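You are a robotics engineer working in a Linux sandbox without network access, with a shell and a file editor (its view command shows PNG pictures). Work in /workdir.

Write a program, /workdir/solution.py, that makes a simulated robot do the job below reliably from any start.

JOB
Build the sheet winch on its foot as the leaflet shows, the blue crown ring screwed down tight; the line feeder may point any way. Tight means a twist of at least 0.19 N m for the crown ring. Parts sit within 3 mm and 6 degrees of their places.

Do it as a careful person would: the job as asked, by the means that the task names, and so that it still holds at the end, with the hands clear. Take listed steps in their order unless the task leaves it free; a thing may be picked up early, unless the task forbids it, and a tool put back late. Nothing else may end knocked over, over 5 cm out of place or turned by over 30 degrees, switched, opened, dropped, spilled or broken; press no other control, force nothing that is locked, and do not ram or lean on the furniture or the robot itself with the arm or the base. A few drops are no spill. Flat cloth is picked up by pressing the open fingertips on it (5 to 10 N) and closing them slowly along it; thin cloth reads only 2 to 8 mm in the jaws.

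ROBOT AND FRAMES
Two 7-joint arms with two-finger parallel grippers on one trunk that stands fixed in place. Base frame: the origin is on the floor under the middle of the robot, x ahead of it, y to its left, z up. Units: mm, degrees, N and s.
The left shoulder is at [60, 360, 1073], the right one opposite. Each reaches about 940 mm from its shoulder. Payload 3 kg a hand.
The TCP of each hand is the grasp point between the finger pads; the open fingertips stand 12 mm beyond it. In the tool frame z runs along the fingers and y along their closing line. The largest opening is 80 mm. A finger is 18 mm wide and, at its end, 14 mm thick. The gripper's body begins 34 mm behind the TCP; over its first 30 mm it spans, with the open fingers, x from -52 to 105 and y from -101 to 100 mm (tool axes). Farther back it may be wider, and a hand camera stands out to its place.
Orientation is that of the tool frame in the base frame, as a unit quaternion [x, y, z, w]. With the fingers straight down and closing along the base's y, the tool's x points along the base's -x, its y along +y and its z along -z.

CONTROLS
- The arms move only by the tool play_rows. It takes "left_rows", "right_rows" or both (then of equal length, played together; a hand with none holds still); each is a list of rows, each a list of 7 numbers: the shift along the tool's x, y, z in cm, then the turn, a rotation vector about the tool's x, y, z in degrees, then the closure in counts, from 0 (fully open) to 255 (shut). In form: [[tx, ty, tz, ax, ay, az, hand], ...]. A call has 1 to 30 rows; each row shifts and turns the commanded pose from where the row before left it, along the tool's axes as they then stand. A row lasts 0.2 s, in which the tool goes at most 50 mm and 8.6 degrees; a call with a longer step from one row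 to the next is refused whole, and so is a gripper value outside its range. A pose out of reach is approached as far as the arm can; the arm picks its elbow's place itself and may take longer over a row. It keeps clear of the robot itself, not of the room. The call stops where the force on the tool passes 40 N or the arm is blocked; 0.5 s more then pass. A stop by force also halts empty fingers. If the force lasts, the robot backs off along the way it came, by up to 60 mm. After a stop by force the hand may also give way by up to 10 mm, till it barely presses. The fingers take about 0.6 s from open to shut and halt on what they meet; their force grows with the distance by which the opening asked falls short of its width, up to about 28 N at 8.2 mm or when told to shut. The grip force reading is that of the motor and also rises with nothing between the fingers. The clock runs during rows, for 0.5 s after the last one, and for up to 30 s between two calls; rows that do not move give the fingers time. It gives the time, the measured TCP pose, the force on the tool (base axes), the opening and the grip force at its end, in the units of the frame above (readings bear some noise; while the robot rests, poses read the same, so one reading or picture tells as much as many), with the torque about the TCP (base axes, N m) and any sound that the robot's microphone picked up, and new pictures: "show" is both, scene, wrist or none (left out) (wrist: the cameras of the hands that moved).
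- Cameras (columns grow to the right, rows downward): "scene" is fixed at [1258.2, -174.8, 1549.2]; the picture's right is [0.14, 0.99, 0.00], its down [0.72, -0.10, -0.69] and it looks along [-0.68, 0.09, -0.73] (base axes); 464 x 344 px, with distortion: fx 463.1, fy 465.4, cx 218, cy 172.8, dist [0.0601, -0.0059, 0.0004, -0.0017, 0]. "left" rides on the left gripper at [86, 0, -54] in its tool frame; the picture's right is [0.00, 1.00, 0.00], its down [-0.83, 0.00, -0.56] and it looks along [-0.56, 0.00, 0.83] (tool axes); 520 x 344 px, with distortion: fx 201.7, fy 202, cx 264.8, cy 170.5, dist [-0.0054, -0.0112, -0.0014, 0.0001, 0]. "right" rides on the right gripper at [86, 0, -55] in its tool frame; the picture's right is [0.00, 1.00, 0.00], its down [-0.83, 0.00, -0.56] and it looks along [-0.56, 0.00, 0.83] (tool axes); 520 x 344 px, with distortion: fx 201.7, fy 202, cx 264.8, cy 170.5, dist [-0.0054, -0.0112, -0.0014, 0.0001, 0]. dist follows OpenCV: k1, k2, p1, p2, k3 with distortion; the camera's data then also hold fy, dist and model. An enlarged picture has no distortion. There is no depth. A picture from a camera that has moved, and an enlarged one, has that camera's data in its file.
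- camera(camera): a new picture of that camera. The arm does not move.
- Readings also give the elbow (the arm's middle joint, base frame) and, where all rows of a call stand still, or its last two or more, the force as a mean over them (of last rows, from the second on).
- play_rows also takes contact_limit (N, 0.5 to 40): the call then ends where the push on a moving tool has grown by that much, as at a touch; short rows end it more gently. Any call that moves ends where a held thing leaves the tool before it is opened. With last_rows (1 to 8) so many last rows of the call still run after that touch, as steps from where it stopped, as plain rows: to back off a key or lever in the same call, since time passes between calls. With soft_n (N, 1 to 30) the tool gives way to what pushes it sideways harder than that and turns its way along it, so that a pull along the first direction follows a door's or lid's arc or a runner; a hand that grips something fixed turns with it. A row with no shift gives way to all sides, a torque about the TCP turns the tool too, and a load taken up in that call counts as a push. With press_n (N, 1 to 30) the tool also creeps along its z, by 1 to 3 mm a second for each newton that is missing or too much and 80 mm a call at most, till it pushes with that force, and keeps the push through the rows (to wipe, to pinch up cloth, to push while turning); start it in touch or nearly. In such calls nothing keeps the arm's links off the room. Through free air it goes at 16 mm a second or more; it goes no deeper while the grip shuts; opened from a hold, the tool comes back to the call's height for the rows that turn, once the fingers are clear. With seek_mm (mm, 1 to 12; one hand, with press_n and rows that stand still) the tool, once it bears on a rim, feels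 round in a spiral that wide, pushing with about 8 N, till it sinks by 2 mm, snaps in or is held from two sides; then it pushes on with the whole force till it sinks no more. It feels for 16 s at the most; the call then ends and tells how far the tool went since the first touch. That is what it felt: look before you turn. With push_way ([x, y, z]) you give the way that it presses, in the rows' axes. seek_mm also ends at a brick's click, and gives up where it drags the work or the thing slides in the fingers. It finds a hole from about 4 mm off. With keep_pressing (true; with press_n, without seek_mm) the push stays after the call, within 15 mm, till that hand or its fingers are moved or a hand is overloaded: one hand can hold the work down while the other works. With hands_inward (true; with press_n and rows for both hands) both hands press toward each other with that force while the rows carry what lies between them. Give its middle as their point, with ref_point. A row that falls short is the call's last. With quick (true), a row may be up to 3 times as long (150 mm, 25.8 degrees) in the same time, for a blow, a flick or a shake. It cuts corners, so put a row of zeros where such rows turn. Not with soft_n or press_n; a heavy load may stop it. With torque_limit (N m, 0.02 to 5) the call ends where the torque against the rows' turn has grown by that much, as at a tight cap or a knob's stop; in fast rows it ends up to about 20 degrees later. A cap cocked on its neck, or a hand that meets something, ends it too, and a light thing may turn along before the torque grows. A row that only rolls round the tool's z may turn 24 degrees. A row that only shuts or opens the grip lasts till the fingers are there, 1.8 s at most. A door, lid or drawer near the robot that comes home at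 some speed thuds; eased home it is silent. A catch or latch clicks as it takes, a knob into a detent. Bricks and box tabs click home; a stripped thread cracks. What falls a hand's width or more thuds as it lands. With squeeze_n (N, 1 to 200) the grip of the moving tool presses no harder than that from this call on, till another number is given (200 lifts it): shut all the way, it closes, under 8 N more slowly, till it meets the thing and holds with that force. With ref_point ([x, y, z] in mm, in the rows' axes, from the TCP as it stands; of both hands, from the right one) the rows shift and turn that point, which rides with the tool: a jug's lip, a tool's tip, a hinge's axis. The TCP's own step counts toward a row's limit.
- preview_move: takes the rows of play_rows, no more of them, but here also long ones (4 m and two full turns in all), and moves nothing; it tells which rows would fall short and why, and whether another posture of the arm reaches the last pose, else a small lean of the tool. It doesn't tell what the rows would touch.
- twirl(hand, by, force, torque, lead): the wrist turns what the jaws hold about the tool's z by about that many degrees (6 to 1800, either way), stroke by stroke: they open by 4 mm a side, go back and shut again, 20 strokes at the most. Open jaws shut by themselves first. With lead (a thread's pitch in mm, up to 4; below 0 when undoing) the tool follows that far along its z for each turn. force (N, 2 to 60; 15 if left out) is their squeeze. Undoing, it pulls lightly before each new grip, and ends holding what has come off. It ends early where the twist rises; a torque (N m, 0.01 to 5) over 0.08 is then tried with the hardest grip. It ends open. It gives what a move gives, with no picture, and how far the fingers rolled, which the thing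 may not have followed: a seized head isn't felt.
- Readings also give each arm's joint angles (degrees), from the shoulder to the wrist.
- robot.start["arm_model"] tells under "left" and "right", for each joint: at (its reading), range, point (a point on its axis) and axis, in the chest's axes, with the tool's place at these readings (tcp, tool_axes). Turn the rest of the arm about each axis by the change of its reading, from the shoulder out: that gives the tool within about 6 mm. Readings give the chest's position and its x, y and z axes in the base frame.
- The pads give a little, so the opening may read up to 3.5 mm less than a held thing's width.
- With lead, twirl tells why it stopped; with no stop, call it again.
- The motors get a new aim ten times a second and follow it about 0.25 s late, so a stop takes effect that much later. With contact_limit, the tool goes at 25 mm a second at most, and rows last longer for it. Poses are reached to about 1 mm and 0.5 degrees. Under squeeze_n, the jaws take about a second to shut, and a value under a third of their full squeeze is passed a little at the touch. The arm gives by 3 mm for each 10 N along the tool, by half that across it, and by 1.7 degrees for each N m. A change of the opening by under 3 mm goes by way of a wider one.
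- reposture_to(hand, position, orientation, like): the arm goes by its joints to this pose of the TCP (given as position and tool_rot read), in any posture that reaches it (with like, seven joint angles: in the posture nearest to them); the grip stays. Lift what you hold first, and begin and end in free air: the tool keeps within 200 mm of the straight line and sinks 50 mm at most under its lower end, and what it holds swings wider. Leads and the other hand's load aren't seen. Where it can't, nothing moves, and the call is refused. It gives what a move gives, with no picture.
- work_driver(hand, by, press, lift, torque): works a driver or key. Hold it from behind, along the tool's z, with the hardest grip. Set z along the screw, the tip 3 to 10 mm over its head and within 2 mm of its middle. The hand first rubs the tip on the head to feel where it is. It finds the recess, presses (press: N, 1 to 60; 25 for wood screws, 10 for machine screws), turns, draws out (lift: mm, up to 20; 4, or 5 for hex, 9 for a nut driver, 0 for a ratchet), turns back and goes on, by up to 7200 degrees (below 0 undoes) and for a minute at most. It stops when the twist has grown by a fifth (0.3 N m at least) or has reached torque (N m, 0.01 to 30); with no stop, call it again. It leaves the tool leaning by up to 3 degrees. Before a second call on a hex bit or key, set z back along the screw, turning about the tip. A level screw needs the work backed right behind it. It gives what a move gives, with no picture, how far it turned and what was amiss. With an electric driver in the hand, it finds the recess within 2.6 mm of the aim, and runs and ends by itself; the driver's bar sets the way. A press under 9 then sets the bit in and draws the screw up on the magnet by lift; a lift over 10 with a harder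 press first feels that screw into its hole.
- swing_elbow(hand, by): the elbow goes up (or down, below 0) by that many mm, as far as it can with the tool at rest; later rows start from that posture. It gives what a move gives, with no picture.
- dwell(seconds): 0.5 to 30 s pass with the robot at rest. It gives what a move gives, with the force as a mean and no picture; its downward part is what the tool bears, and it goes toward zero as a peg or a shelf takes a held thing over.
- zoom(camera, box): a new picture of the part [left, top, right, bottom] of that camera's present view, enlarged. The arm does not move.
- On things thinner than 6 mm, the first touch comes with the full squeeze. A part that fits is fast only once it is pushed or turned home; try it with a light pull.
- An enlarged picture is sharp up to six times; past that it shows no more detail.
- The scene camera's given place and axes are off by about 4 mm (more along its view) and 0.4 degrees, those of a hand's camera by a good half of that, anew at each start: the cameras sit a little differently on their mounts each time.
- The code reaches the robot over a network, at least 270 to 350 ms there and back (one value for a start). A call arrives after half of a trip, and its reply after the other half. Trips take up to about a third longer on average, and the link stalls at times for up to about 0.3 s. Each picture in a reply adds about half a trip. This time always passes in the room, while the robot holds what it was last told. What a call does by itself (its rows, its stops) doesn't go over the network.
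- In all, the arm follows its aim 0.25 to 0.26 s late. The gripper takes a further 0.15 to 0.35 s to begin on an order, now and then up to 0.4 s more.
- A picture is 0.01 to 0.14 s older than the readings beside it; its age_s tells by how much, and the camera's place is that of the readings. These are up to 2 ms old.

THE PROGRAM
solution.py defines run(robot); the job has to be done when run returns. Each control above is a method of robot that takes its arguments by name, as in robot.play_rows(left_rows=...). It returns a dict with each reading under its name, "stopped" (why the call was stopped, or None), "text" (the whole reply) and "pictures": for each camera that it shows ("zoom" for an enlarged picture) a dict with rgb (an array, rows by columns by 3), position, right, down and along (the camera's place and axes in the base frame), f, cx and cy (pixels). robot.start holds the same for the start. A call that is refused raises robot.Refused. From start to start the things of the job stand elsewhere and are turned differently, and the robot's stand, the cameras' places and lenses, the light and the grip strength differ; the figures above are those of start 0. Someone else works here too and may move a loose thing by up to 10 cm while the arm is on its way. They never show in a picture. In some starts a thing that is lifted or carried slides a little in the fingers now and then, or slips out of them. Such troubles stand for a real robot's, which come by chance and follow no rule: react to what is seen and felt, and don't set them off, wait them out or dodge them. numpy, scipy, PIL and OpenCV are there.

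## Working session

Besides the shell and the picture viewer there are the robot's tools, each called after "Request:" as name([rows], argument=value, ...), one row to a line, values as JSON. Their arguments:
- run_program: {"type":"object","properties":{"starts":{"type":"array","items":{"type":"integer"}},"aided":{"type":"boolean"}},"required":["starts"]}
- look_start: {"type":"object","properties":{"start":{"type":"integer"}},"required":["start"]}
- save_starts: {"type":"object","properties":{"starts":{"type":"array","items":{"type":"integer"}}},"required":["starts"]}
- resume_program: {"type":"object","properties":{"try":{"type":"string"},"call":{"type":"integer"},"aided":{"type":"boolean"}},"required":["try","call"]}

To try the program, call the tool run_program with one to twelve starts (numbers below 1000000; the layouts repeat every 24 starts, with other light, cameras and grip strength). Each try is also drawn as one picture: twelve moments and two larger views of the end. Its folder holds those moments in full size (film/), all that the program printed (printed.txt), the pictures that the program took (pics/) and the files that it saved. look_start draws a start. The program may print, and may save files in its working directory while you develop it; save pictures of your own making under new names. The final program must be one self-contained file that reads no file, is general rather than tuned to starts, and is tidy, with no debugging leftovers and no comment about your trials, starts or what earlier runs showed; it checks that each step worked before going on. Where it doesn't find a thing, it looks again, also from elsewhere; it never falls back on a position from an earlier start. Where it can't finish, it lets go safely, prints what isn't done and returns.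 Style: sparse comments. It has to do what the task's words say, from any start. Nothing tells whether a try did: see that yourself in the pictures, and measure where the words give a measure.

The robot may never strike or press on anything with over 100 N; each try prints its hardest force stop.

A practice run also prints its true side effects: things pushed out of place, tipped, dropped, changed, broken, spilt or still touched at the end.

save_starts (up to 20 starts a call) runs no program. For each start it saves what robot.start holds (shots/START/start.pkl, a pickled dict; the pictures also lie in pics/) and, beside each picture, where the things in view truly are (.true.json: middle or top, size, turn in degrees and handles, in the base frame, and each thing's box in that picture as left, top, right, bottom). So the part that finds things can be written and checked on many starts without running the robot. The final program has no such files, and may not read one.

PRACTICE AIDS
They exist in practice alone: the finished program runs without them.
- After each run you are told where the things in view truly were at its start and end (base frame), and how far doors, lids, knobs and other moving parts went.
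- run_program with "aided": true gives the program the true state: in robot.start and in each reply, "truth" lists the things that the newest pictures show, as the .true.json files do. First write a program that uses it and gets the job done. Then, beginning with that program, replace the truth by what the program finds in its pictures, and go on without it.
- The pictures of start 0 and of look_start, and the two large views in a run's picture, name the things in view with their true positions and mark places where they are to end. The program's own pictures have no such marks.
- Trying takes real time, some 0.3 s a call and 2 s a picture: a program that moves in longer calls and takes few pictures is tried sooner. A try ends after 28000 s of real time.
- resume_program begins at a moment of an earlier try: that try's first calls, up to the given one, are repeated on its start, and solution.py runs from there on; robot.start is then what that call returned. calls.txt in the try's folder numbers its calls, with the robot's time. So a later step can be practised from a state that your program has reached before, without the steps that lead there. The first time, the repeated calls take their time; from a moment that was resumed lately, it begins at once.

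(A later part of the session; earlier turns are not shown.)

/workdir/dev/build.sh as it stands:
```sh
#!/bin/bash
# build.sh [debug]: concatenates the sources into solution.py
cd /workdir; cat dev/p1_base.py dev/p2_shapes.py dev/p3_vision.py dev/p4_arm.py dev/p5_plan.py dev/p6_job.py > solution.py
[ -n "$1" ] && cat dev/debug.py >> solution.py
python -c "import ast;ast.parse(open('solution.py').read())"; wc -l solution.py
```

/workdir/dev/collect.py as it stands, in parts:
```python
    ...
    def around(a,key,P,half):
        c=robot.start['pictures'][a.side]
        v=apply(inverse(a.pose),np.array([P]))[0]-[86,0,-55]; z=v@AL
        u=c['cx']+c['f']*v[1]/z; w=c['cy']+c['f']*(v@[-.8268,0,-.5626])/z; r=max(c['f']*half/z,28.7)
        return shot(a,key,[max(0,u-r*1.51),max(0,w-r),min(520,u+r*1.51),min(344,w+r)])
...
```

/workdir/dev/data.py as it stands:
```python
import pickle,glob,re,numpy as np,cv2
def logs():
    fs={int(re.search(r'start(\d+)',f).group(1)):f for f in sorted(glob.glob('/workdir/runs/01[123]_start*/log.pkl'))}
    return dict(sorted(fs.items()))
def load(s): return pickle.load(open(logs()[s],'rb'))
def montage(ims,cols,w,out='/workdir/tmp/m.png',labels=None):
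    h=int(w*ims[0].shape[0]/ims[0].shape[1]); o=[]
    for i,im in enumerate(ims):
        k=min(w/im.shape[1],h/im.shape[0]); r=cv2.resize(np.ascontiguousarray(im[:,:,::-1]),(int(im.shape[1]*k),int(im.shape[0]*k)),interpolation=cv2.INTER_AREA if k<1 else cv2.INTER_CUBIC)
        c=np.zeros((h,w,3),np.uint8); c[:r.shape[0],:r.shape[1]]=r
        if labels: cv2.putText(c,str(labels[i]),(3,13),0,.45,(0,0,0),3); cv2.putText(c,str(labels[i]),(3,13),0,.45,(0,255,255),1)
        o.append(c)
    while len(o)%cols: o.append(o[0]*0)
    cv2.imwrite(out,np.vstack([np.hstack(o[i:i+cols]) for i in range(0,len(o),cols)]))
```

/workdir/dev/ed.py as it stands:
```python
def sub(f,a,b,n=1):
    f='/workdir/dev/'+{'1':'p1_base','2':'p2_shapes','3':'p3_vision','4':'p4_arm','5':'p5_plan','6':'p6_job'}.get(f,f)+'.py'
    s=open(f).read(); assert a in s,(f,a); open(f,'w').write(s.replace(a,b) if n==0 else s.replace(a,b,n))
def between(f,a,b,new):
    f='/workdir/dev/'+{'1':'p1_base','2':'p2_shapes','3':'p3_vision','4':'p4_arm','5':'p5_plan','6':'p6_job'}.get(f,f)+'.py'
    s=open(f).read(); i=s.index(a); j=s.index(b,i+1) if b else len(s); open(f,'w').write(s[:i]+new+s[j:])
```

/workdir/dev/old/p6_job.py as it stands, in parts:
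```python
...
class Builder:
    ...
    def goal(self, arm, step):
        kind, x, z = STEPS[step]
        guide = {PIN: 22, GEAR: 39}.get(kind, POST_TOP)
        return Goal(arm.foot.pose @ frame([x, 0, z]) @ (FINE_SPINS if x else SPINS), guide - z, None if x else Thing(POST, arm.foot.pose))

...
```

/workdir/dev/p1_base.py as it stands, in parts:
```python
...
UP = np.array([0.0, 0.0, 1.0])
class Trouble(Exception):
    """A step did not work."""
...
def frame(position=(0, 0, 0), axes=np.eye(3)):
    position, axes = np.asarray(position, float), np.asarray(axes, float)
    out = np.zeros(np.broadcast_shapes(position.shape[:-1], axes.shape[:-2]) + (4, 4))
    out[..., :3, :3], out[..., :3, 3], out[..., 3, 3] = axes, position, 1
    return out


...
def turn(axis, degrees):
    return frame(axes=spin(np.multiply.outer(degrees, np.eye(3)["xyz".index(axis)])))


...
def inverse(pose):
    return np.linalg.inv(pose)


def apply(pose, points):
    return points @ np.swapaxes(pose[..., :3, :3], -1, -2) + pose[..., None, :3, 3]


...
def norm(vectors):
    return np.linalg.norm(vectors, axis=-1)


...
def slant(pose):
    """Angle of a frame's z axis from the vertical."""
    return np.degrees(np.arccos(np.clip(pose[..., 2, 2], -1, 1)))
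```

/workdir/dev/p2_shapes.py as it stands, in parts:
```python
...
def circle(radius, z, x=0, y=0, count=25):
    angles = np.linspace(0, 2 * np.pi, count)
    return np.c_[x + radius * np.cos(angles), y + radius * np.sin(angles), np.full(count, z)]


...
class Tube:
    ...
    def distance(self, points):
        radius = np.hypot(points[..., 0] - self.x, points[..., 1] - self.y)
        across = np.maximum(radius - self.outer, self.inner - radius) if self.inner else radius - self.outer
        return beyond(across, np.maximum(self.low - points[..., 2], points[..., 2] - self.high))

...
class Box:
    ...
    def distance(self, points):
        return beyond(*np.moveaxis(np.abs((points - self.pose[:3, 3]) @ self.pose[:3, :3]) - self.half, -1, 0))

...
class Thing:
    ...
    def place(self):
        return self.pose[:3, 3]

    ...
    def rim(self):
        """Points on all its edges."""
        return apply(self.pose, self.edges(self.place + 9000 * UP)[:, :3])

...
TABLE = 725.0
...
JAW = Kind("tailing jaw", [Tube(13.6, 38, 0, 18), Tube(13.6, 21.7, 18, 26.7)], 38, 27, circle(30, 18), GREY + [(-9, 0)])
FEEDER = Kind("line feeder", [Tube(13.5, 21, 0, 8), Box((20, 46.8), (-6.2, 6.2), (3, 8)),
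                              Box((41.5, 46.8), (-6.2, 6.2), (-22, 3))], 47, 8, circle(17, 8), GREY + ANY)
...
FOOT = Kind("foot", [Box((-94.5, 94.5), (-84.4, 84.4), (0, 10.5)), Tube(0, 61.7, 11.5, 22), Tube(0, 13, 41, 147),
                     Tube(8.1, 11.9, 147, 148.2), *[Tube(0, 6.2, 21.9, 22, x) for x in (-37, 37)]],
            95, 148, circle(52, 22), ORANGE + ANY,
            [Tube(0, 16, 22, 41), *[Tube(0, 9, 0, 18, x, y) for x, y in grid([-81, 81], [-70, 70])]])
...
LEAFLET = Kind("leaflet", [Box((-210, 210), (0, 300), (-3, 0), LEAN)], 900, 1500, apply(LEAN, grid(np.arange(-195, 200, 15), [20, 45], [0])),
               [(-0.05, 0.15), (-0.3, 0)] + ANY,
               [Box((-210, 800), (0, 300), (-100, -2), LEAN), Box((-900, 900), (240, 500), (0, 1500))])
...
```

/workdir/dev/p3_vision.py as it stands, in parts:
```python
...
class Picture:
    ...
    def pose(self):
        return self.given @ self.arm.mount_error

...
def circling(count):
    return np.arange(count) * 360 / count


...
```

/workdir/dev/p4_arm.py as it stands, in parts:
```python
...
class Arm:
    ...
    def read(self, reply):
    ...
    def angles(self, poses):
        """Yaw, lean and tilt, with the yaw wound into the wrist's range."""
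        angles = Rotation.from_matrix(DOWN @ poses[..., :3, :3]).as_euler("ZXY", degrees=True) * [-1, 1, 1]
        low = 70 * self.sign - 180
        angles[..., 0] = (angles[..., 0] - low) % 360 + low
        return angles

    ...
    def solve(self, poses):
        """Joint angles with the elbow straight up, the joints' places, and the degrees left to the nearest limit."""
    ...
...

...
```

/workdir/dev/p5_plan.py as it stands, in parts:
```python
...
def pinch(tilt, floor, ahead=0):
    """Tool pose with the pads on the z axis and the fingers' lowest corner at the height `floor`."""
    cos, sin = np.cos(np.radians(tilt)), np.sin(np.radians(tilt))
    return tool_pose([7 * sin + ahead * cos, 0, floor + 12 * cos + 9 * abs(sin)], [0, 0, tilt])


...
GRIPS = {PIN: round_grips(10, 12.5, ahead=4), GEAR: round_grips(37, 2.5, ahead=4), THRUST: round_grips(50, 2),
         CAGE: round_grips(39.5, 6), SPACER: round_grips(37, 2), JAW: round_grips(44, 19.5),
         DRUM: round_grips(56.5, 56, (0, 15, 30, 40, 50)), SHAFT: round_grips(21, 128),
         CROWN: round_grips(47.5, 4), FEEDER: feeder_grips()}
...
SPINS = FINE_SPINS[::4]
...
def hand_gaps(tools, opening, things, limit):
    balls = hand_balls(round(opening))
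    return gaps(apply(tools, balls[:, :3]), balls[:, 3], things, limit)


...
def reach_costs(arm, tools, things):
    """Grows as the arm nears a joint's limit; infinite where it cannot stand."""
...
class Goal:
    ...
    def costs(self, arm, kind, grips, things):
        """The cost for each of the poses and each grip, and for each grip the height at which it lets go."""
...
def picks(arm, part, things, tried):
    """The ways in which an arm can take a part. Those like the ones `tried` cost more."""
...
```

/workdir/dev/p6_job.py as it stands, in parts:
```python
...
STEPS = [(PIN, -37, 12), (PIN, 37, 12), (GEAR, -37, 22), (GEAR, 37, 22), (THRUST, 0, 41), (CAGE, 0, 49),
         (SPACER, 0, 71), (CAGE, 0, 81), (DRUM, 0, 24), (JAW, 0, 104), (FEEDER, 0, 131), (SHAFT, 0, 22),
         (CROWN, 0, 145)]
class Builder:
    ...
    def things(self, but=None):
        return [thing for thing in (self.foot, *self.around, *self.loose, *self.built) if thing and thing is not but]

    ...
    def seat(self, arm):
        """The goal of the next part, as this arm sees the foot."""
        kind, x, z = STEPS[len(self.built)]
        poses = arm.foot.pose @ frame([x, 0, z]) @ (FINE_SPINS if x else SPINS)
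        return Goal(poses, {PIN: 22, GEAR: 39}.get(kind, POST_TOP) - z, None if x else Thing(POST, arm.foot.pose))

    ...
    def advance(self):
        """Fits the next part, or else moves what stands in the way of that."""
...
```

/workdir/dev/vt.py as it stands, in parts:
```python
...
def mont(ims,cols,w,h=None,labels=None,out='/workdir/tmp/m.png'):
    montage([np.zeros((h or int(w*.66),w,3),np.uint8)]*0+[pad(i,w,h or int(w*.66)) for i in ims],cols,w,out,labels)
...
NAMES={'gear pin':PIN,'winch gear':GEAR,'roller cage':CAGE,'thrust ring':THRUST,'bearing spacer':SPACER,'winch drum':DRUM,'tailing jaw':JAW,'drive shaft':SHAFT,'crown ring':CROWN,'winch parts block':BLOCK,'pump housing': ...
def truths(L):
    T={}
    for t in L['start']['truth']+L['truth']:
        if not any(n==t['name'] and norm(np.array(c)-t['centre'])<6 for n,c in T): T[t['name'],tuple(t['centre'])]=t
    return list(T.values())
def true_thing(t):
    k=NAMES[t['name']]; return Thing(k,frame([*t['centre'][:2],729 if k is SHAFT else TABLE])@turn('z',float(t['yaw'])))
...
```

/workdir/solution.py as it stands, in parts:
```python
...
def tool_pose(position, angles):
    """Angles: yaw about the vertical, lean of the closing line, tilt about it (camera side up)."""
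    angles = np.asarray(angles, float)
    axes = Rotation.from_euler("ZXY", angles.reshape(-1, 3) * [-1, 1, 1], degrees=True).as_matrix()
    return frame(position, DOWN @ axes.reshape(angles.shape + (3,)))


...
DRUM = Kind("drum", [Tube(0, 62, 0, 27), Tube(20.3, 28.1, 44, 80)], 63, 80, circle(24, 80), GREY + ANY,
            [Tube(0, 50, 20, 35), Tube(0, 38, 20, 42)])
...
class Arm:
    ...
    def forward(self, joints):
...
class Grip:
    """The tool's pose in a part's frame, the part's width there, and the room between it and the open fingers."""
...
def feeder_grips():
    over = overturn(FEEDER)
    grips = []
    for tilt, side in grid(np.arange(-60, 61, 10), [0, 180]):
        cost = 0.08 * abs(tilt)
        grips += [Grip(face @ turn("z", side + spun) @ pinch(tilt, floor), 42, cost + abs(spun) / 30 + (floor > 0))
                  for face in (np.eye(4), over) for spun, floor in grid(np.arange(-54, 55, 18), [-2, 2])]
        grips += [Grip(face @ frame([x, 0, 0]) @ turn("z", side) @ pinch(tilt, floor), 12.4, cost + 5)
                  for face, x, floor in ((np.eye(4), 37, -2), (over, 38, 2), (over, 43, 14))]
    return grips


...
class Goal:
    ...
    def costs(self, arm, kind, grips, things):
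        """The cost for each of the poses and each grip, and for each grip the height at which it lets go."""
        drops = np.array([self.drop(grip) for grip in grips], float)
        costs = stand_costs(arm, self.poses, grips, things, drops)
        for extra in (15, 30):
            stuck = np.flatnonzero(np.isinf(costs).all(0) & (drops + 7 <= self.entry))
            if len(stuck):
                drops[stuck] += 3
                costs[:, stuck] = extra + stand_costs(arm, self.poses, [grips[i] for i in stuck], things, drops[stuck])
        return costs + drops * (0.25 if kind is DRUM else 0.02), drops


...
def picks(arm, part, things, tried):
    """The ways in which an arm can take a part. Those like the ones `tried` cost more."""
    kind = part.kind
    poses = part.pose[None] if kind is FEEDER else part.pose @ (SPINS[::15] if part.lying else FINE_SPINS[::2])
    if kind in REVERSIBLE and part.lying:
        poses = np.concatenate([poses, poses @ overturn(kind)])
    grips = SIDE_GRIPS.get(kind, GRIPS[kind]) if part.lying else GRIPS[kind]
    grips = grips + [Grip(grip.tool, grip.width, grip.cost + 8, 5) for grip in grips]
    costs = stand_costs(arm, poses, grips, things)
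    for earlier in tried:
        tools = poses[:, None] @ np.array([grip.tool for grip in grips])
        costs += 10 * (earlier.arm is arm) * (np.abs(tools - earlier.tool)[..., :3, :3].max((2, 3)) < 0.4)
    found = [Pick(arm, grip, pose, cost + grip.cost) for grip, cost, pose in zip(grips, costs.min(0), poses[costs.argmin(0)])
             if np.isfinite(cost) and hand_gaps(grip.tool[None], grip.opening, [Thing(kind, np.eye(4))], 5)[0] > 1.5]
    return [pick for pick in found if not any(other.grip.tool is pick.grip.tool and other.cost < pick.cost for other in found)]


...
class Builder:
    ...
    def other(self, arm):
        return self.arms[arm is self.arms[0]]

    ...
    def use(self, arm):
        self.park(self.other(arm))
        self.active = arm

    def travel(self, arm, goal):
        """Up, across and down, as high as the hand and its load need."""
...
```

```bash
        seats = {arm: arm.foot.pose @ frame(height * UP) @ SPINS for arm in self.arms}
        costs = {arm: stand_costs(arm, seats[arm], [grip], self.things(self.built[-1])) for arm in self.arms}
        arm = min(self.arms, key=lambda arm: costs[arm].min() - 5 * (arm is self.active))
        tool = seats[arm][costs[arm].argmin()] @ grip.tool
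        self.use(arm)
        arm.fingers(grip.opening + 6)
        self.travel(arm, shifted(tool, 35 * UP))
        for gap in (20, 5, 0):
            arm.expect(arm.creep(shifted(tool, gap * UP), 6))
        reply = arm.read(self.robot.twirl(hand=arm.side, lead=LEAD * np.sign(options["by"]), **options))
        arm.aim = arm.pose
        arm.fingers(72)
        arm.go(shifted(arm.aim, 40 * UP))
        return reply

    def tighten(self):
        """Runs the crown ring down lightly, sees that it is home, and then tightens it."""
        home = Thing(CROWN, self.active.foot.pose @ frame(CROWN_HOME * UP))
        self.twirl(STEPS[-1][2] - 1, by=1400)
        if not self.seated(home, self.built[-1]):
            self.twirl(CROWN_HOME + 2, by=-1200)
            raise Trouble("the crown ring does not run down its thread")
        for _ in range(4):
            reply = self.twirl(CROWN_HOME, by=360, torque=TWIST)
            if "torque asked for" in (reply["stopped"] or "") and abs(reply["fingers rolled"]) < 10:
                self.tight = True
                return
        raise Trouble("the crown ring does not get tight")

    def free_hand(self):
        """Sets down what the hand still holds, in the nearest way that it can rest or else as it is held."""
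        arm = self.active
        arm.aim = arm.pose
        arm.play([arm.aim] * 3)
        if arm.held and arm.opening > 5:
            part = Thing(arm.held.kind, arm.pose @ arm.held.pose)
            as_held = shifted(part.pose, np.r_[-part.centre[:2], TABLE - part.rim()[:, 2].min()])
            for rests in (*rests_aside(part.kind), turn("z", circling(18)) @ as_held):
                poses = self.free_spots(rests, part)
                costs = stand_costs(arm, poses, [arm.grip()], self.things()) if len(poses) else np.array(np.inf)
                if np.isfinite(costs.min()):
                    self.travel(arm, shifted(poses[costs.argmin()] @ arm.grip().tool, 30 * UP))
                    self.look_in_hand(arm)
                    return self.set_down(arm, poses[costs.argmin()])
            raise Trouble(f"there is no room to set the {part.kind.name} down")
        arm.held = None

    def recover(self):
        """Frees the hand, sees whether the part has got into its seat after all, and looks over the bench."""
        self.free_hand()
        if len(self.built) < len(STEPS):
            kind = STEPS[len(self.built)][0]
            if self.tried and kind is not FEEDER and norm((self.active.pose[:3, 3] - self.foot.place)[:2]) < 200:
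                part = Thing(kind, self.seat(self.active).poses[0])
                if self.seated(part):
                    self.built.append(part)
                    self.tried.clear()
            self.survey()

    def run(self):
        trouble, tries = Trouble("nothing has been seen yet"), 0
        while not self.tight and tries < 10:
            count = len(self.built)
            try:
                if trouble:
                    self.recover()
                trouble = self.advance() if len(self.built) < len(STEPS) else self.tighten()
            except (Trouble, self.robot.Refused) as error:
                trouble = error
            tries = 0 if len(self.built) > count else tries + 1
        for last in (self.free_hand, *(partial(self.park, arm) for arm in self.arms)):
            try:
                last()
            except (Trouble, self.robot.Refused) as error:
                print("While clearing the hands:", error)
        if not self.tight:
            left = [kind.name for kind, _, _ in STEPS[len(self.built):]]
            print(f"Not done: {', '.join(left + ['tightening the crown ring'])}. Last trouble: {trouble}")


def run(robot):
    Builder(robot).run()
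EOF
cat > /tmp/e2.py <<'EOF'
exec(open('/workdir/dev/ed.py').read())
sub('1','from functools import lru_cache','from functools import lru_cache, partial')
sub('4','''    def expect(self, stopped):''','''    def grip(self):
        """The grip that it has on the held part."""
        return Grip(inverse(self.held.pose), self.opening + 1, play=9)

    def expect(self, stopped):''')
EOF
python /tmp/e2.py; bash dev/build.sh; python -c "
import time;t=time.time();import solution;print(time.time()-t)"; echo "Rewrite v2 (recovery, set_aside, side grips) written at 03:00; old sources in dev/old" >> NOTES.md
```

```text
1416 solution.py
1.3736791610717773
```

```bash
cd /workdir; cat > dev/t17.py <<'EOF'
# offline dry run of the planner: t17.py start...   (env LYING=kindname,yaw lays one part down)
exec(open('/workdir/dev/vt.py').read())
for f in ('p4_arm','p5_plan','p6_job'): exec(compile(open('/workdir/dev/%s.py'%f).read(),f,'exec'))
import os
class R: pass
FOOTS={5:(750,-10,90),10:(750,-10,90),15:(750,-10,90),6:(610,150,0),19:(610,150,0),16:(610,100,0)}
F=pickle.load(open('/workdir/tmp/feed.pkl','rb'))
class Dry(Builder):
    out=None
    def take(s,part,pick):
        s.active=pick.arm; s.tried.append(pick); s.loose.remove(part); pick.arm.held=Thing(part.kind,inverse(pick.grip.tool)); pick.arm.opening=pick.grip.width-1
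        s.out.append('%s %s%.0f t%.0f%s'%(part.kind.name.split()[-1][:3],pick.arm.side[0],pick.cost,pick.arm.angles(pick.tool)[2],'!'*(pick.grip.play<9)))
    def hover(s,arm,goal):
        costs,(drop,)=goal.costs(arm,arm.held.kind,[arm.grip()],s.things()); pose=goal.poses[costs.argmin()]
        s.out[-1]+='>%.0f'%costs.min()+(' d%d'%drop if drop else '')+(' ASIDE t%.0f %s'%(slant(pose),pose[:2,3].round()) if not goal.entry else ''); return pose,drop
    def lower(s,*a): return True
    def release(s,arm): arm.held=None
    def set_down(s,arm,pose): arm.held=None
    def study(s,g): return g
    def seated(s,*a): return True
def world(s):
    L=load(s); r=R(); r.start=L['start']; B=Dry(r); B.out=[]; x,y,a=FOOTS.get(s,(610,50,0)); B.foot=Thing(FOOT,frame([x,y,TABLE])@turn('z',float(a)))
    for arm in B.arms: arm.foot=B.foot
    T=truths(L)
    if s==10: T.append(dict(name='leaflet',centre=[1074,24],yaw=-90))
    for t in T:
        if t['name']=='leaflet': B.around.append(Thing(LEAFLET,frame([*t['centre'][:2],TABLE])@turn('z',float(t['yaw']))@frame([0,-96,0])))
        elif t['name']=='line feeder': B.loose.append(Thing(FEEDER,F[s]))
        elif t['name'] in NAMES: th=true_thing(t); (B.loose if th.kind in GRIPS else B.around).append(th)
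    rims=np.vstack([t.rim() for t in B.things()]); B.bench=cv2.convexHull(rims[rims[:,2]<TABLE+5,:2].astype(np.float32))
    return B
def dry(B,upto=13):
    n=0
    while len(B.built)<upto:
        k=len(B.built); n+=1
        try:
            if n>5: raise Trouble('loop')
            B.advance()
        except Trouble as e:
            part=[t for t in B.loose if t.kind is STEPS[k][0]][0]; B.out.append('FAIL %s @%s'%(e,part.place[:2].round())); B.loose.remove(part); B.built.append(Thing(part.kind,B.seat(B.active).poses[0]))
        if len(B.built)>k: n=0
if __name__=='__main__':
  for s in map(int,sys.argv[1:]):
    B=world(s); t0=time.time(); dry(B); print(s,'|'.join(B.out),'%.0fs'%(time.time()-t0),flush=True)
EOF
export OMP_NUM_THREADS=1; (python dev/t17.py 0 5 6 9 10 13 > tmp/a.txt 2>&1 &  python dev/t17.py 15 16 17 19 2 11 > tmp/b.txt 2>&1; wait); cat tmp/a.txt tmp/b.txt
```

```text
0 pin r1 t10>13|pin r3 t10>12|gea r1 t10>13|gea r1 t10>12|rin r2 t10>10 d65|cag r1 t10>10 d53|spa r1 t10>9 d35|cag r2 t10>9 d21|dru l6 t50>2|jaw r3 t-15>1|fee r16 t-10>3|sha r1 t10>7|rin r1 t0>1 34s
5 pin r2 t10>12|pin l2 t10>13|gea r1 t10>12|gea l3 t10>13|rin l1 t10>11 d65|cag l1 t10>11 d53|spa l3 t-15>11 d33|cag l1 t10>10 d21|dru r5 t50>3|jaw r1 t10>2|FAIL no grip suits the line feeder @[623. -21.]|sha r1 t10>8|rin r1 t0>1 37s
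6 pin r1 t10>13|pin l2 t10>12|gea r1 t10>13|gea l1 t10>12|fee l16 t7>1 ASIDE t20 [389.  99.]|rin l2 t10>10 d65|cag r1 t10>10 d53|spa l1 t10>9 d35|cag l2 t10>9 d21|dru l6 t50>2|jaw r2 t10>1|fee l4 t1>6|sha l1 t10>7|rin r5 t30>1 52s
9 pin r1 t10>13|pin r6 t10>12|gea r1 t10>13|gea l3 t20>11|rin r2 t10>10 d65|cag r1 t10>10 d53|spa r1 t10>9 d35|cag r2 t10>9 d21|dru l6 t50>2|jaw r4 t20>1|fee r19 t1>1 ASIDE t180 [426. 131.]|fee l6 t-30>1 ASIDE t90 [403. 190.]|fee r6 t60>6|sha r1 t10>7|rin r1 t0>1 77s
10 pin r2 t10>12|pin l1 t10>13|gea r1 t10>12|gea l1 t10>13|rin l4 t20>11 d63|cag l1 t10>11 d53|spa l7 t40>11|cag l2 t10>10 d21|dru r6 t50>3|jaw r1 t10>2|fee r3 t-20>7|sha r1 t10>8|rin r1 t0>1 41s
13 pin r1 t10>13|pin r1 t10>12|gea r1 t10>13|gea r1 t10>12|rin r2 t10>10 d65|cag r1 t10>10 d53|spa r1 t10>9 d35|cag r2 t10>9 d21|dru l6 t50>2|jaw r3 t-15>1|fee r12 t-7>6|sha r1 t10>7|rin r5 t30>1 45s
15 pin r1 t10>12|pin r4 t20>12|gea r2 t10>12|gea l1 t10>13|rin l2 t10>11 d65|cag l1 t10>11 d53|spa l5 t30>11 d31|cag l2 t10>10 d21|dru r6 t50>3|jaw r2 t10>2|FAIL no grip suits the line feeder @[824.  40.]|sha r1 t10>8|rin r1 t0>1 49s
16 pin l2 t20>12|pin l5 t10>12|gea r1 t10>13|gea r1 t10>12|rin r1 t10>10 d65|cag r1 t10>10 d53|spa l2 t10>9 d35|cag r1 t10>9 d21|dru l6 t50>2|jaw r6 t30>1|fee r8 t16>3|sha r1 t10>7|rin r1 t0>1 43s
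17 fee r7 t3>1 ASIDE t19 [464. 145.]|pin l6 t20>12|pin l9 t20>11|gea r1 t10>13|gea r1 t10>12|rin l2 t10>10 d65|cag r1 t10>10 d53|spa l2 t10>9 d35|cag r1 t10>9 d21|dru l5 t50>2|rin r5 t30>1 ASIDE t0 [440.  40.]|FAIL no grip suits the tailing jaw @[854. -38.]|fee r2 t20>7|sha r1 t10>7|rin r1 t0>1 59s
19 fee l8 t-1>1 ASIDE t19 [695.   0.]|pin r1 t10>13|pin r1 t10>13|gea r1 t10>13|gea l2 t10>12|rin l2 t10>10 d65|cag l1 t10>10 d53|spa l1 t10>9 d35|cag l2 t10>9 d21|dru l6 t50>2|jaw l3 t-15>1|fee l4 t0>6|sha l1 t10>7|rin r5 t20>1 46s
2 pin r2 t10>13|pin r8 t10>12|gea r1 t10>13|gea r1 t10>12|rin r1 t10>10 d65|cag r1 t10>10 d53|spa r1 t10>9 d35|cag r1 t10>9 d21|dru l6 t50>2|jaw r4 t20>1|fee l3 t-19>7|sha r1 t10>7|rin r3 t-15>1 43s
11 pin r1 t10>13|pin r2 t10>12|gea r1 t10>13|gea l1 t10>12|rin r1 t10>10 d65|cag r1 t10>10 d53|spa r7 t10>9 d35|cag r3 t-15>10 d19|dru l6 t50>2|jaw r1 t10>1|fee l3 t-8>6|sha r1 t10>7|rin r3 t-15>1 43s
```

```bash
cd /workdir; cat > dev/t18.py <<'EOF'
__name__='x'; exec(open('/workdir/dev/t17.py').read())
ims=[]
for s,kind in((5,FEEDER),(15,FEEDER),(17,JAW),(9,FEEDER)):
    B=world(s); part=[t for t in B.loose if t.kind is kind][0]
    print(s,_:=part.place,slant(part.pose),[(t.kind.name,round(float(t.distance(part.rim(),99).min()),1)) for t in B.things(part) if t.distance(part.rim(),99).min()<45])
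    for ax in ((0,1),(0,2),(1,2)):
        im=np.full((330,330,3),255,np.uint8)
        for t in B.things():
            P=(t.rim()-part.centre); P=P[norm(P)<130]
            for u,v in P[:,ax]*[1.8,-1.8]+165: cv2.circle(im,(int(u),int(v)),1,(255,0,0) if t is part else (0,0,0),-1)
        ims.append(im)
    if kind is JAW:
        for arm in B.arms:
            g=GRIPS[JAW]; tools=(part.pose@SPINS)[:,None]@np.array([x.tool for x in g])
            for t in B.things(part):
                gp=hand_gaps(tools.reshape(-1,4,4),54,[t],12).reshape(30,-1)
                if gp.min()<1 and arm.side=='right': print(t.kind.name,t.place,(gp>1).sum(0))
            print(arm.side,np.isfinite(reach_costs(arm,tools.reshape(-1,4,4),B.things(part))).reshape(30,-1).sum(0))
    else:
        L=load(s); ims+=[e['pic']['rgb'] for e in L['feeder'][:3]]
    while len(ims)%6: ims.append(ims[-1]*0)
mont(ims,6,300,260)
EOF
python dev/t18.py
```

```text
5 [623.21 -20.78 734.19] 178.1985334783664 [('foot', 21.3), ('parts block', -0.0), ('drive shaft', 41.1)]
15 [823.96  40.21 740.57] 7.8768080789162385 [('foot', 1.2)]
17 [854. -38. 725.] 0.0 [('crown ring', 37.8)]
right [0 0 0 0 0 0]
left [0 0 0 0 0 0]
9 [673.88 -42.2  742.67] 150.28230168808093 [('foot', -1.1), ('parts block', 15.0)]
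```

View /workdir/tmp/m.png

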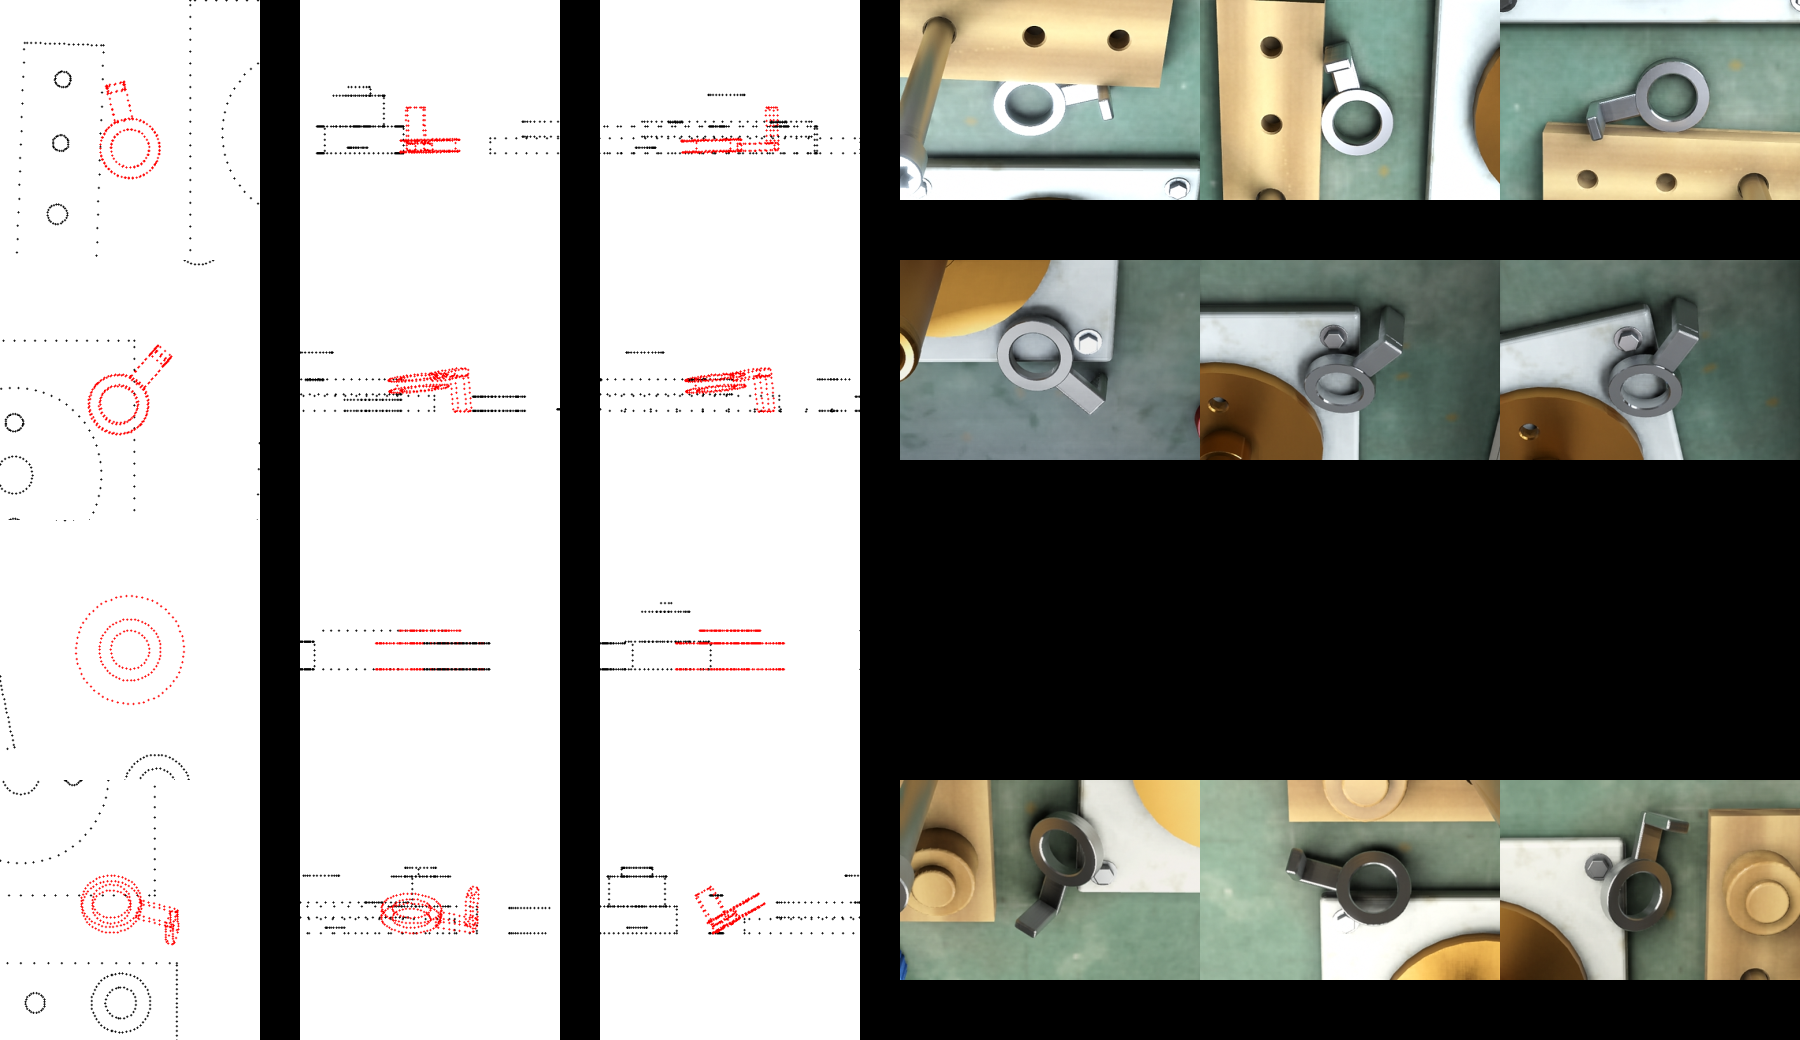

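```bash
cd /workdir; cat > dev/t18.py <<'EOF'
__name__='x'; exec(open('/workdir/dev/t17.py').read())
B=world(17); part=[t for t in B.loose if t.kind is JAW][0]
for arm in B.arms:
    print(arm.shoulder, arm.limits.tolist())
    for tilt in (-15,0,20,40,50):
        tools=part.pose@turn('z',circling(12))@pinch(tilt,19.5); j,p,room=arm.solve(tools)
        print(tilt,room.round(),j[room.argmax()].round())
for s in logs():
    st=load(s)['start']; print(s,st['chest position'],np.round(st['chest axes'][0],2),end='; ')
B=world(15); part=[t for t in B.loose if t.kind is FEEDER][0]
for arm in B.arms:
    tools=part.pose@np.array([g.tool for g in GRIPS[FEEDER]]); ok=tools[:,2,2]<-.4
    gp=np.array([hand_gaps(t[None],g.width+5,B.things(part),12)[0] for t,g in zip(tools,GRIPS[FEEDER])]); r=reach_costs(arm,tools,B.things(part))
    print('\n',arm.side,(ok&(gp>.9)).sum(),(ok&np.isfinite(r)).sum(),(ok&(gp>.9)&np.isfinite(r)).sum(),len(picks(arm,part,B.things(part),[])))
EOF
python dev/t18.py
```

```text
[  60.24 -359.78 1073.1 ] [[-164.0, -99.0, -164.0, 6.0, -164.0, -33.0, -209.0], [164.0, 99.0, 164.0, 174.0, 164.0, 179.0, 119.0]]
-15 [-90. -90. -90. -90. -90. -90. -90. -90. -90. -90. -90. -90.] [ 25.  94.   0.   6. -11.  87. 119.]
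0 [-90. -90. -90. -90. -90. -90. -90. -90. -90. -90. -90. -90.] [ 22.  94.   0.   7.  -0.  77. 119.]
20 [-90. -90. -90. -90. -90. -90. -90. -90. -90. -90.   6.  -3.] [  22.   82.    0.   36.   -4.   42. -169.]
40 [  0. -90. -90. -90. -90. -90. -90. -90. -90.  20.  25. -90.] [  20.   74.    0.   60.  -32.    7. -144.]
50 [  8. -90. -90. -90. -90. -90. -90. -90. -90.  22.  22. -90.] [ 24.  76.   0.  52. -73.  31. -81.]
[  59.96  360.22 1073.1 ] [[-164.0, -99.0, -164.0, 6.0, -164.0, -33.0, -209.0], [164.0, 99.0, 164.0, 174.0, 164.0, 179.0, 119.0]]
-15 [-90. -90. -90. -90. -90. -90. -90. -90. -90. -90. -90. -90.] [ 23.  95.   0.   6.  14.  75. -85.]
0 [-90. -90. -90. -90. -90. -90. -90. -90. -90. -90. -90. -90.] [ 27.  95.   0.   6.   0.  77. -79.]
20 [-90. -90. -90. -90. -90. -90. -90. -90. -90. -90. -90. -90.] [ 31.  95.   0.   6. -18.  82. -73.]
40 [-90. -90. -90. -90. -90. -90. -90. -90. -90.   6. -90. -90.] [  26.   87.    0.   36.  -21.   19. -152.]
50 [-90. -90. -90. -90. -90. -90. -90. -90. -90.   7. -90. -90.] [  24.   88.    0.   37.  -48.    8. -127.]
0 [-0.0, -0.1, 1072.9] [1. 0. 0.]; 2 [0.2, -0.1, 1072.8] [1. 0. 0.]; 3 [-0.1, 0.0, 1073.1] [1. 0. 0.]; 4 [0.2, 0.0, 1072.9] [1. 0. 0.]; 5 [-0.0, 0.1, 1073.2] [1. 0. 0.]; 6 [-0.0, 0.1, 1072.9] [1. 0. 0.]; 9 [-0.0, 0.1, 1073.0] [1. 0. 0.]; 10 [0.0, -0.1, 1073.0] [1. 0. 0.]; 11 [-0.1, -0.0, 1072.9] [1. 0. 0.]; 13 [0.0, -0.1, 1073.0] [1. 0. 0.]; 15 [0.1, -0.1, 1072.9] [1. 0. 0.]; 16 [-0.2, -0.1, 1072.8] [1. 0. 0.]; 17 [0.1, 0.2, 1073.1] [1. 0. 0.]; 19 [-0.0, 0.1, 1073.1] [1. 0. 0.]; 
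 right 78 36 0 0

 left 78 74 0 0
```

```bash
cd /workdir; cat > dev/t18.py <<'EOF'
__name__='x'; exec(open('/workdir/dev/t17.py').read())
B=world(17); part=[t for t in B.loose if t.kind is JAW][0]; arm=B.arms[0]
tools=part.pose@turn('z',circling(12))@pinch(40,19.5); j,pivots,room=arm.solve(tools); i=room.argmax()
shares = np.array([0, 0.15, 0.35, 0.6])[:, None]
centres = np.concatenate([apply(tools, -235 * UP[None]), pivots[:, 5:6] + shares * (pivots[:, 3:4] - pivots[:, 5:6])], 1)
print(centres[i].round(),pivots[i].round())
for t in B.things(part): print(t.kind.name,t.place.round(),(t.distance(centres[i],200)-60).round()) if t.distance(centres[i],200).min()<100 else 0
EOF
python dev/t18.py
```

```text
[[ 703.  -76.  939.]
 [ 681. -135.  873.]
 [ 634. -152.  904.]
 [ 571. -175.  945.]
 [ 493. -203.  997.]] [[  60. -360. 1073.]
 [  60. -360. 1073.]
 [ 346. -256. 1160.]
 [ 367. -249. 1081.]
 [ 681. -135.  873.]
 [ 681. -135.  873.]
 [ 787.  -55.  836.]]
drive shaft [ 669. -100.  729.] [ 17. -33.   3.  77. 140.]
```

```bash
cd /workdir; cat > /tmp/e3.py <<'EOF'
exec(open('/workdir/dev/ed.py').read())
sub('5','''                  for face, x, floor in ((np.eye(4), 37, -2), (over, 38, 2), (over, 43, 14))]
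''','''                  for face, x, floor in ((np.eye(4), 37, -2), (over, 38, 2), (over, 43, 14), (over, 43, 21))]
        if abs(tilt) <= 10:
            grips += [Grip(face @ turn("z", way) @ frame([0, 15.5, 0]) @ turn("z", side) @ pinch(tilt, 1.5), 10.9, 12, 6)
                      for face in (np.eye(4), over) for way in np.arange(-45.0, 226, 15)]
''')
sub('5','''grips + [Grip(grip.tool, grip.width, grip.cost + 8, 5) for grip in grips]''','''grips + [Grip(grip.tool, grip.width, grip.cost + 8, 5) for grip in grips if grip.play > 6]''')
sub('5','''        return costs + drops * (0.25 if kind is DRUM else 0.02), drops''','''        costs[:, drops > max(self.entry - 5, 0)] = np.inf
        return costs + drops * (0.25 if kind is DRUM else 0.02), drops''')
EOF
python /tmp/e3.py; bash dev/build.sh; cat >> solution.py <<'EOF'


def run(robot):
    import pickle
    b = Builder(robot); out = []
    for arm in b.arms:
        b.use(arm)
        for pos, ang in (([800, -60 * arm.sign, 930], [180 * arm.sign, 0, 35]), ([620, 40 * arm.sign, 960], [90 * arm.sign, 0, 50]), ([600, -250 * arm.sign, 960], [-90 * arm.sign, 0, 45])):
            try:
                b.travel(arm, tool_pose(pos, ang))
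            except Trouble as e:
                print(e)
            r = robot.camera(camera="scene")
            o = robot.camera(camera=b.other(arm).side)
            T, piv, ax = arm.forward(arm.joints[None])
            out.append(dict(side=arm.side, pic=r["pictures"]["scene"], pic2=o["pictures"][b.other(arm).side], T=T[0], piv=piv[0], ax=ax[0], j=arm.joints))
    pickle.dump(out, open("arm.pkl", "wb"))
EOF
```

```text
1420 solution.py
```

Request:
run_program(starts=[4], aided=true)

```text
start 4: the program ran to its end; ended at 35 s after 20 calls; force stops 0; side effects: none; picture: runs/020_start4/film.png
truly, at the start (base frame, mm): gear pin middle [408.0, 48.0, 738.0], turned 178.0 degrees; winch gear middle [329.0, 90.0, 732.0], turned -40.0 degrees; roller cage middle [427.0, -29.0, 736.0], turned -172.0 degrees; gear pin middle [481.0, -12.0, 738.0], turned 117.0 degrees; winch gear middle [436.0, -125.0, 732.0], turned -100.0 degrees; roller cage middle [457.0, 174.0, 736.0], turned 97.0 degrees; thrust ring middle [543.0, 208.0, 729.0], turned 177.0 degrees; bearing spacer middle [467.0, 51.0, 730.0], turned 119.0 degrees; winch drum middle [812.0, 133.0, 765.0], turned -19.0 degrees; tailing jaw middle [791.0, -123.0, 739.0], turned 4.0 degrees; line feeder middle [643.0, 215.0, 730.0], turned -89.0 degrees; drive shaft middle [614.0, -109.0, 799.0], turned 0.0 degrees; crown ring middle [828.0, -22.0, 734.0], turned 11.0 degrees; leaflet middle [676.0, 367.0, 858.0], turned -2.0 degrees; winch parts block middle [604.0, -109.0, 748.0], turned 0.0 degrees
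truly, at the end (base frame, mm): gear pin middle [408.0, 48.0, 738.0], turned 178.0 degrees; winch gear middle [329.0, 90.0, 732.0], turned -40.0 degrees; roller cage middle [427.0, -29.0, 736.0], turned -172.0 degrees; gear pin middle [481.0, -12.0, 738.0], turned 117.0 degrees; winch gear middle [436.0, -125.0, 732.0], turned -100.0 degrees; roller cage middle [457.0, 174.0, 736.0], turned 97.0 degrees; thrust ring middle [543.0, 208.0, 729.0], turned 177.0 degrees; bearing spacer middle [467.0, 51.0, 730.0], turned 119.0 degrees; winch drum middle [812.0, 133.0, 765.0], turned -19.0 degrees; tailing jaw middle [791.0, -123.0, 739.0], turned 4.0 degrees; line feeder middle [643.0, 215.0, 730.0], turned -89.0 degrees; drive shaft middle [614.0, -109.0, 799.0], turned 0.0 degrees; crown ring middle [828.0, -22.0, 734.0], turned 11.0 degrees; leaflet middle [676.0, 367.0, 858.0], turned -2.0 degrees; winch parts block middle [604.0, -109.0, 748.0], turned 0.0 degrees
```

```bash
cd /workdir; cat > dev/t19.py <<'EOF'
exec(open('/workdir/dev/vt.py').read())
D=pickle.load(open('/workdir/runs/020_start4/arm.pkl','rb')); ims=[]
for d in D:
    p=d['pic']; k=2; im=cv2.resize(np.ascontiguousarray(p['rgb']),None,fx=k,fy=k,interpolation=cv2.INTER_CUBIC)
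    A=np.array([p['right'],p['down'],p['along']])
    def pr(P):
        l=A@(P-p['position']); return (np.array([p['cx'],p['cy']])+p['f']*l[:2]/l[2])*k, p['f']*k/l[2]
    W,E,ax=d['piv'][5],d['piv'][3],d['ax'][5]
    for P,r,c in [(W,50,(255,0,0)),(W+80*ax,48,(0,255,0)),(W-80*ax,48,(0,0,255)),(apply(d['T'],-235*UP[None])[0],50,(255,255,0))]+[(W+s*(E-W),55,(255,0,255)) for s in(.35,.6,1)]:
        uv,sc=pr(P); cv2.circle(im,tuple(uv.astype(int).tolist()),int(r*sc),c,1,cv2.LINE_AA)
    ims.append(im); print(d['side'],d['j'],W.round(),ax.round(2))
mont(ims,3,620,460)
EOF
python dev/t19.py
```

```text
right [  20.4   42.3    1.7   87.3  -38.7   21.5 -126.3] [ 638. -130. 1070.] [-0.66  0.59 -0.47]
right [ 51.7  69.5 -17.2  29.8 -21.8 115.2 -53.1] [ 550.  163. 1134.] [-0.6   0.51 -0.61]
right [  0.2  11.8   0.  124.7  55.4  59.   53.6] [ 530. -358. 1144.] [0.59 0.57 0.57]
left [  19.7   42.4    2.4   87.1  -38.8   21.7 -126.2] [ 640.  132. 1070.] [0.66 0.59 0.46]
left [ 52.9  69.6 -21.2  30.3 -18.5 114.6 -53.5] [ 549. -163. 1134.] [0.59 0.52 0.62]
left [  0.3  11.8  -0.2 124.8  55.7  59.   53.2] [ 529.  359. 1143.] [-0.6   0.56 -0.57]
```

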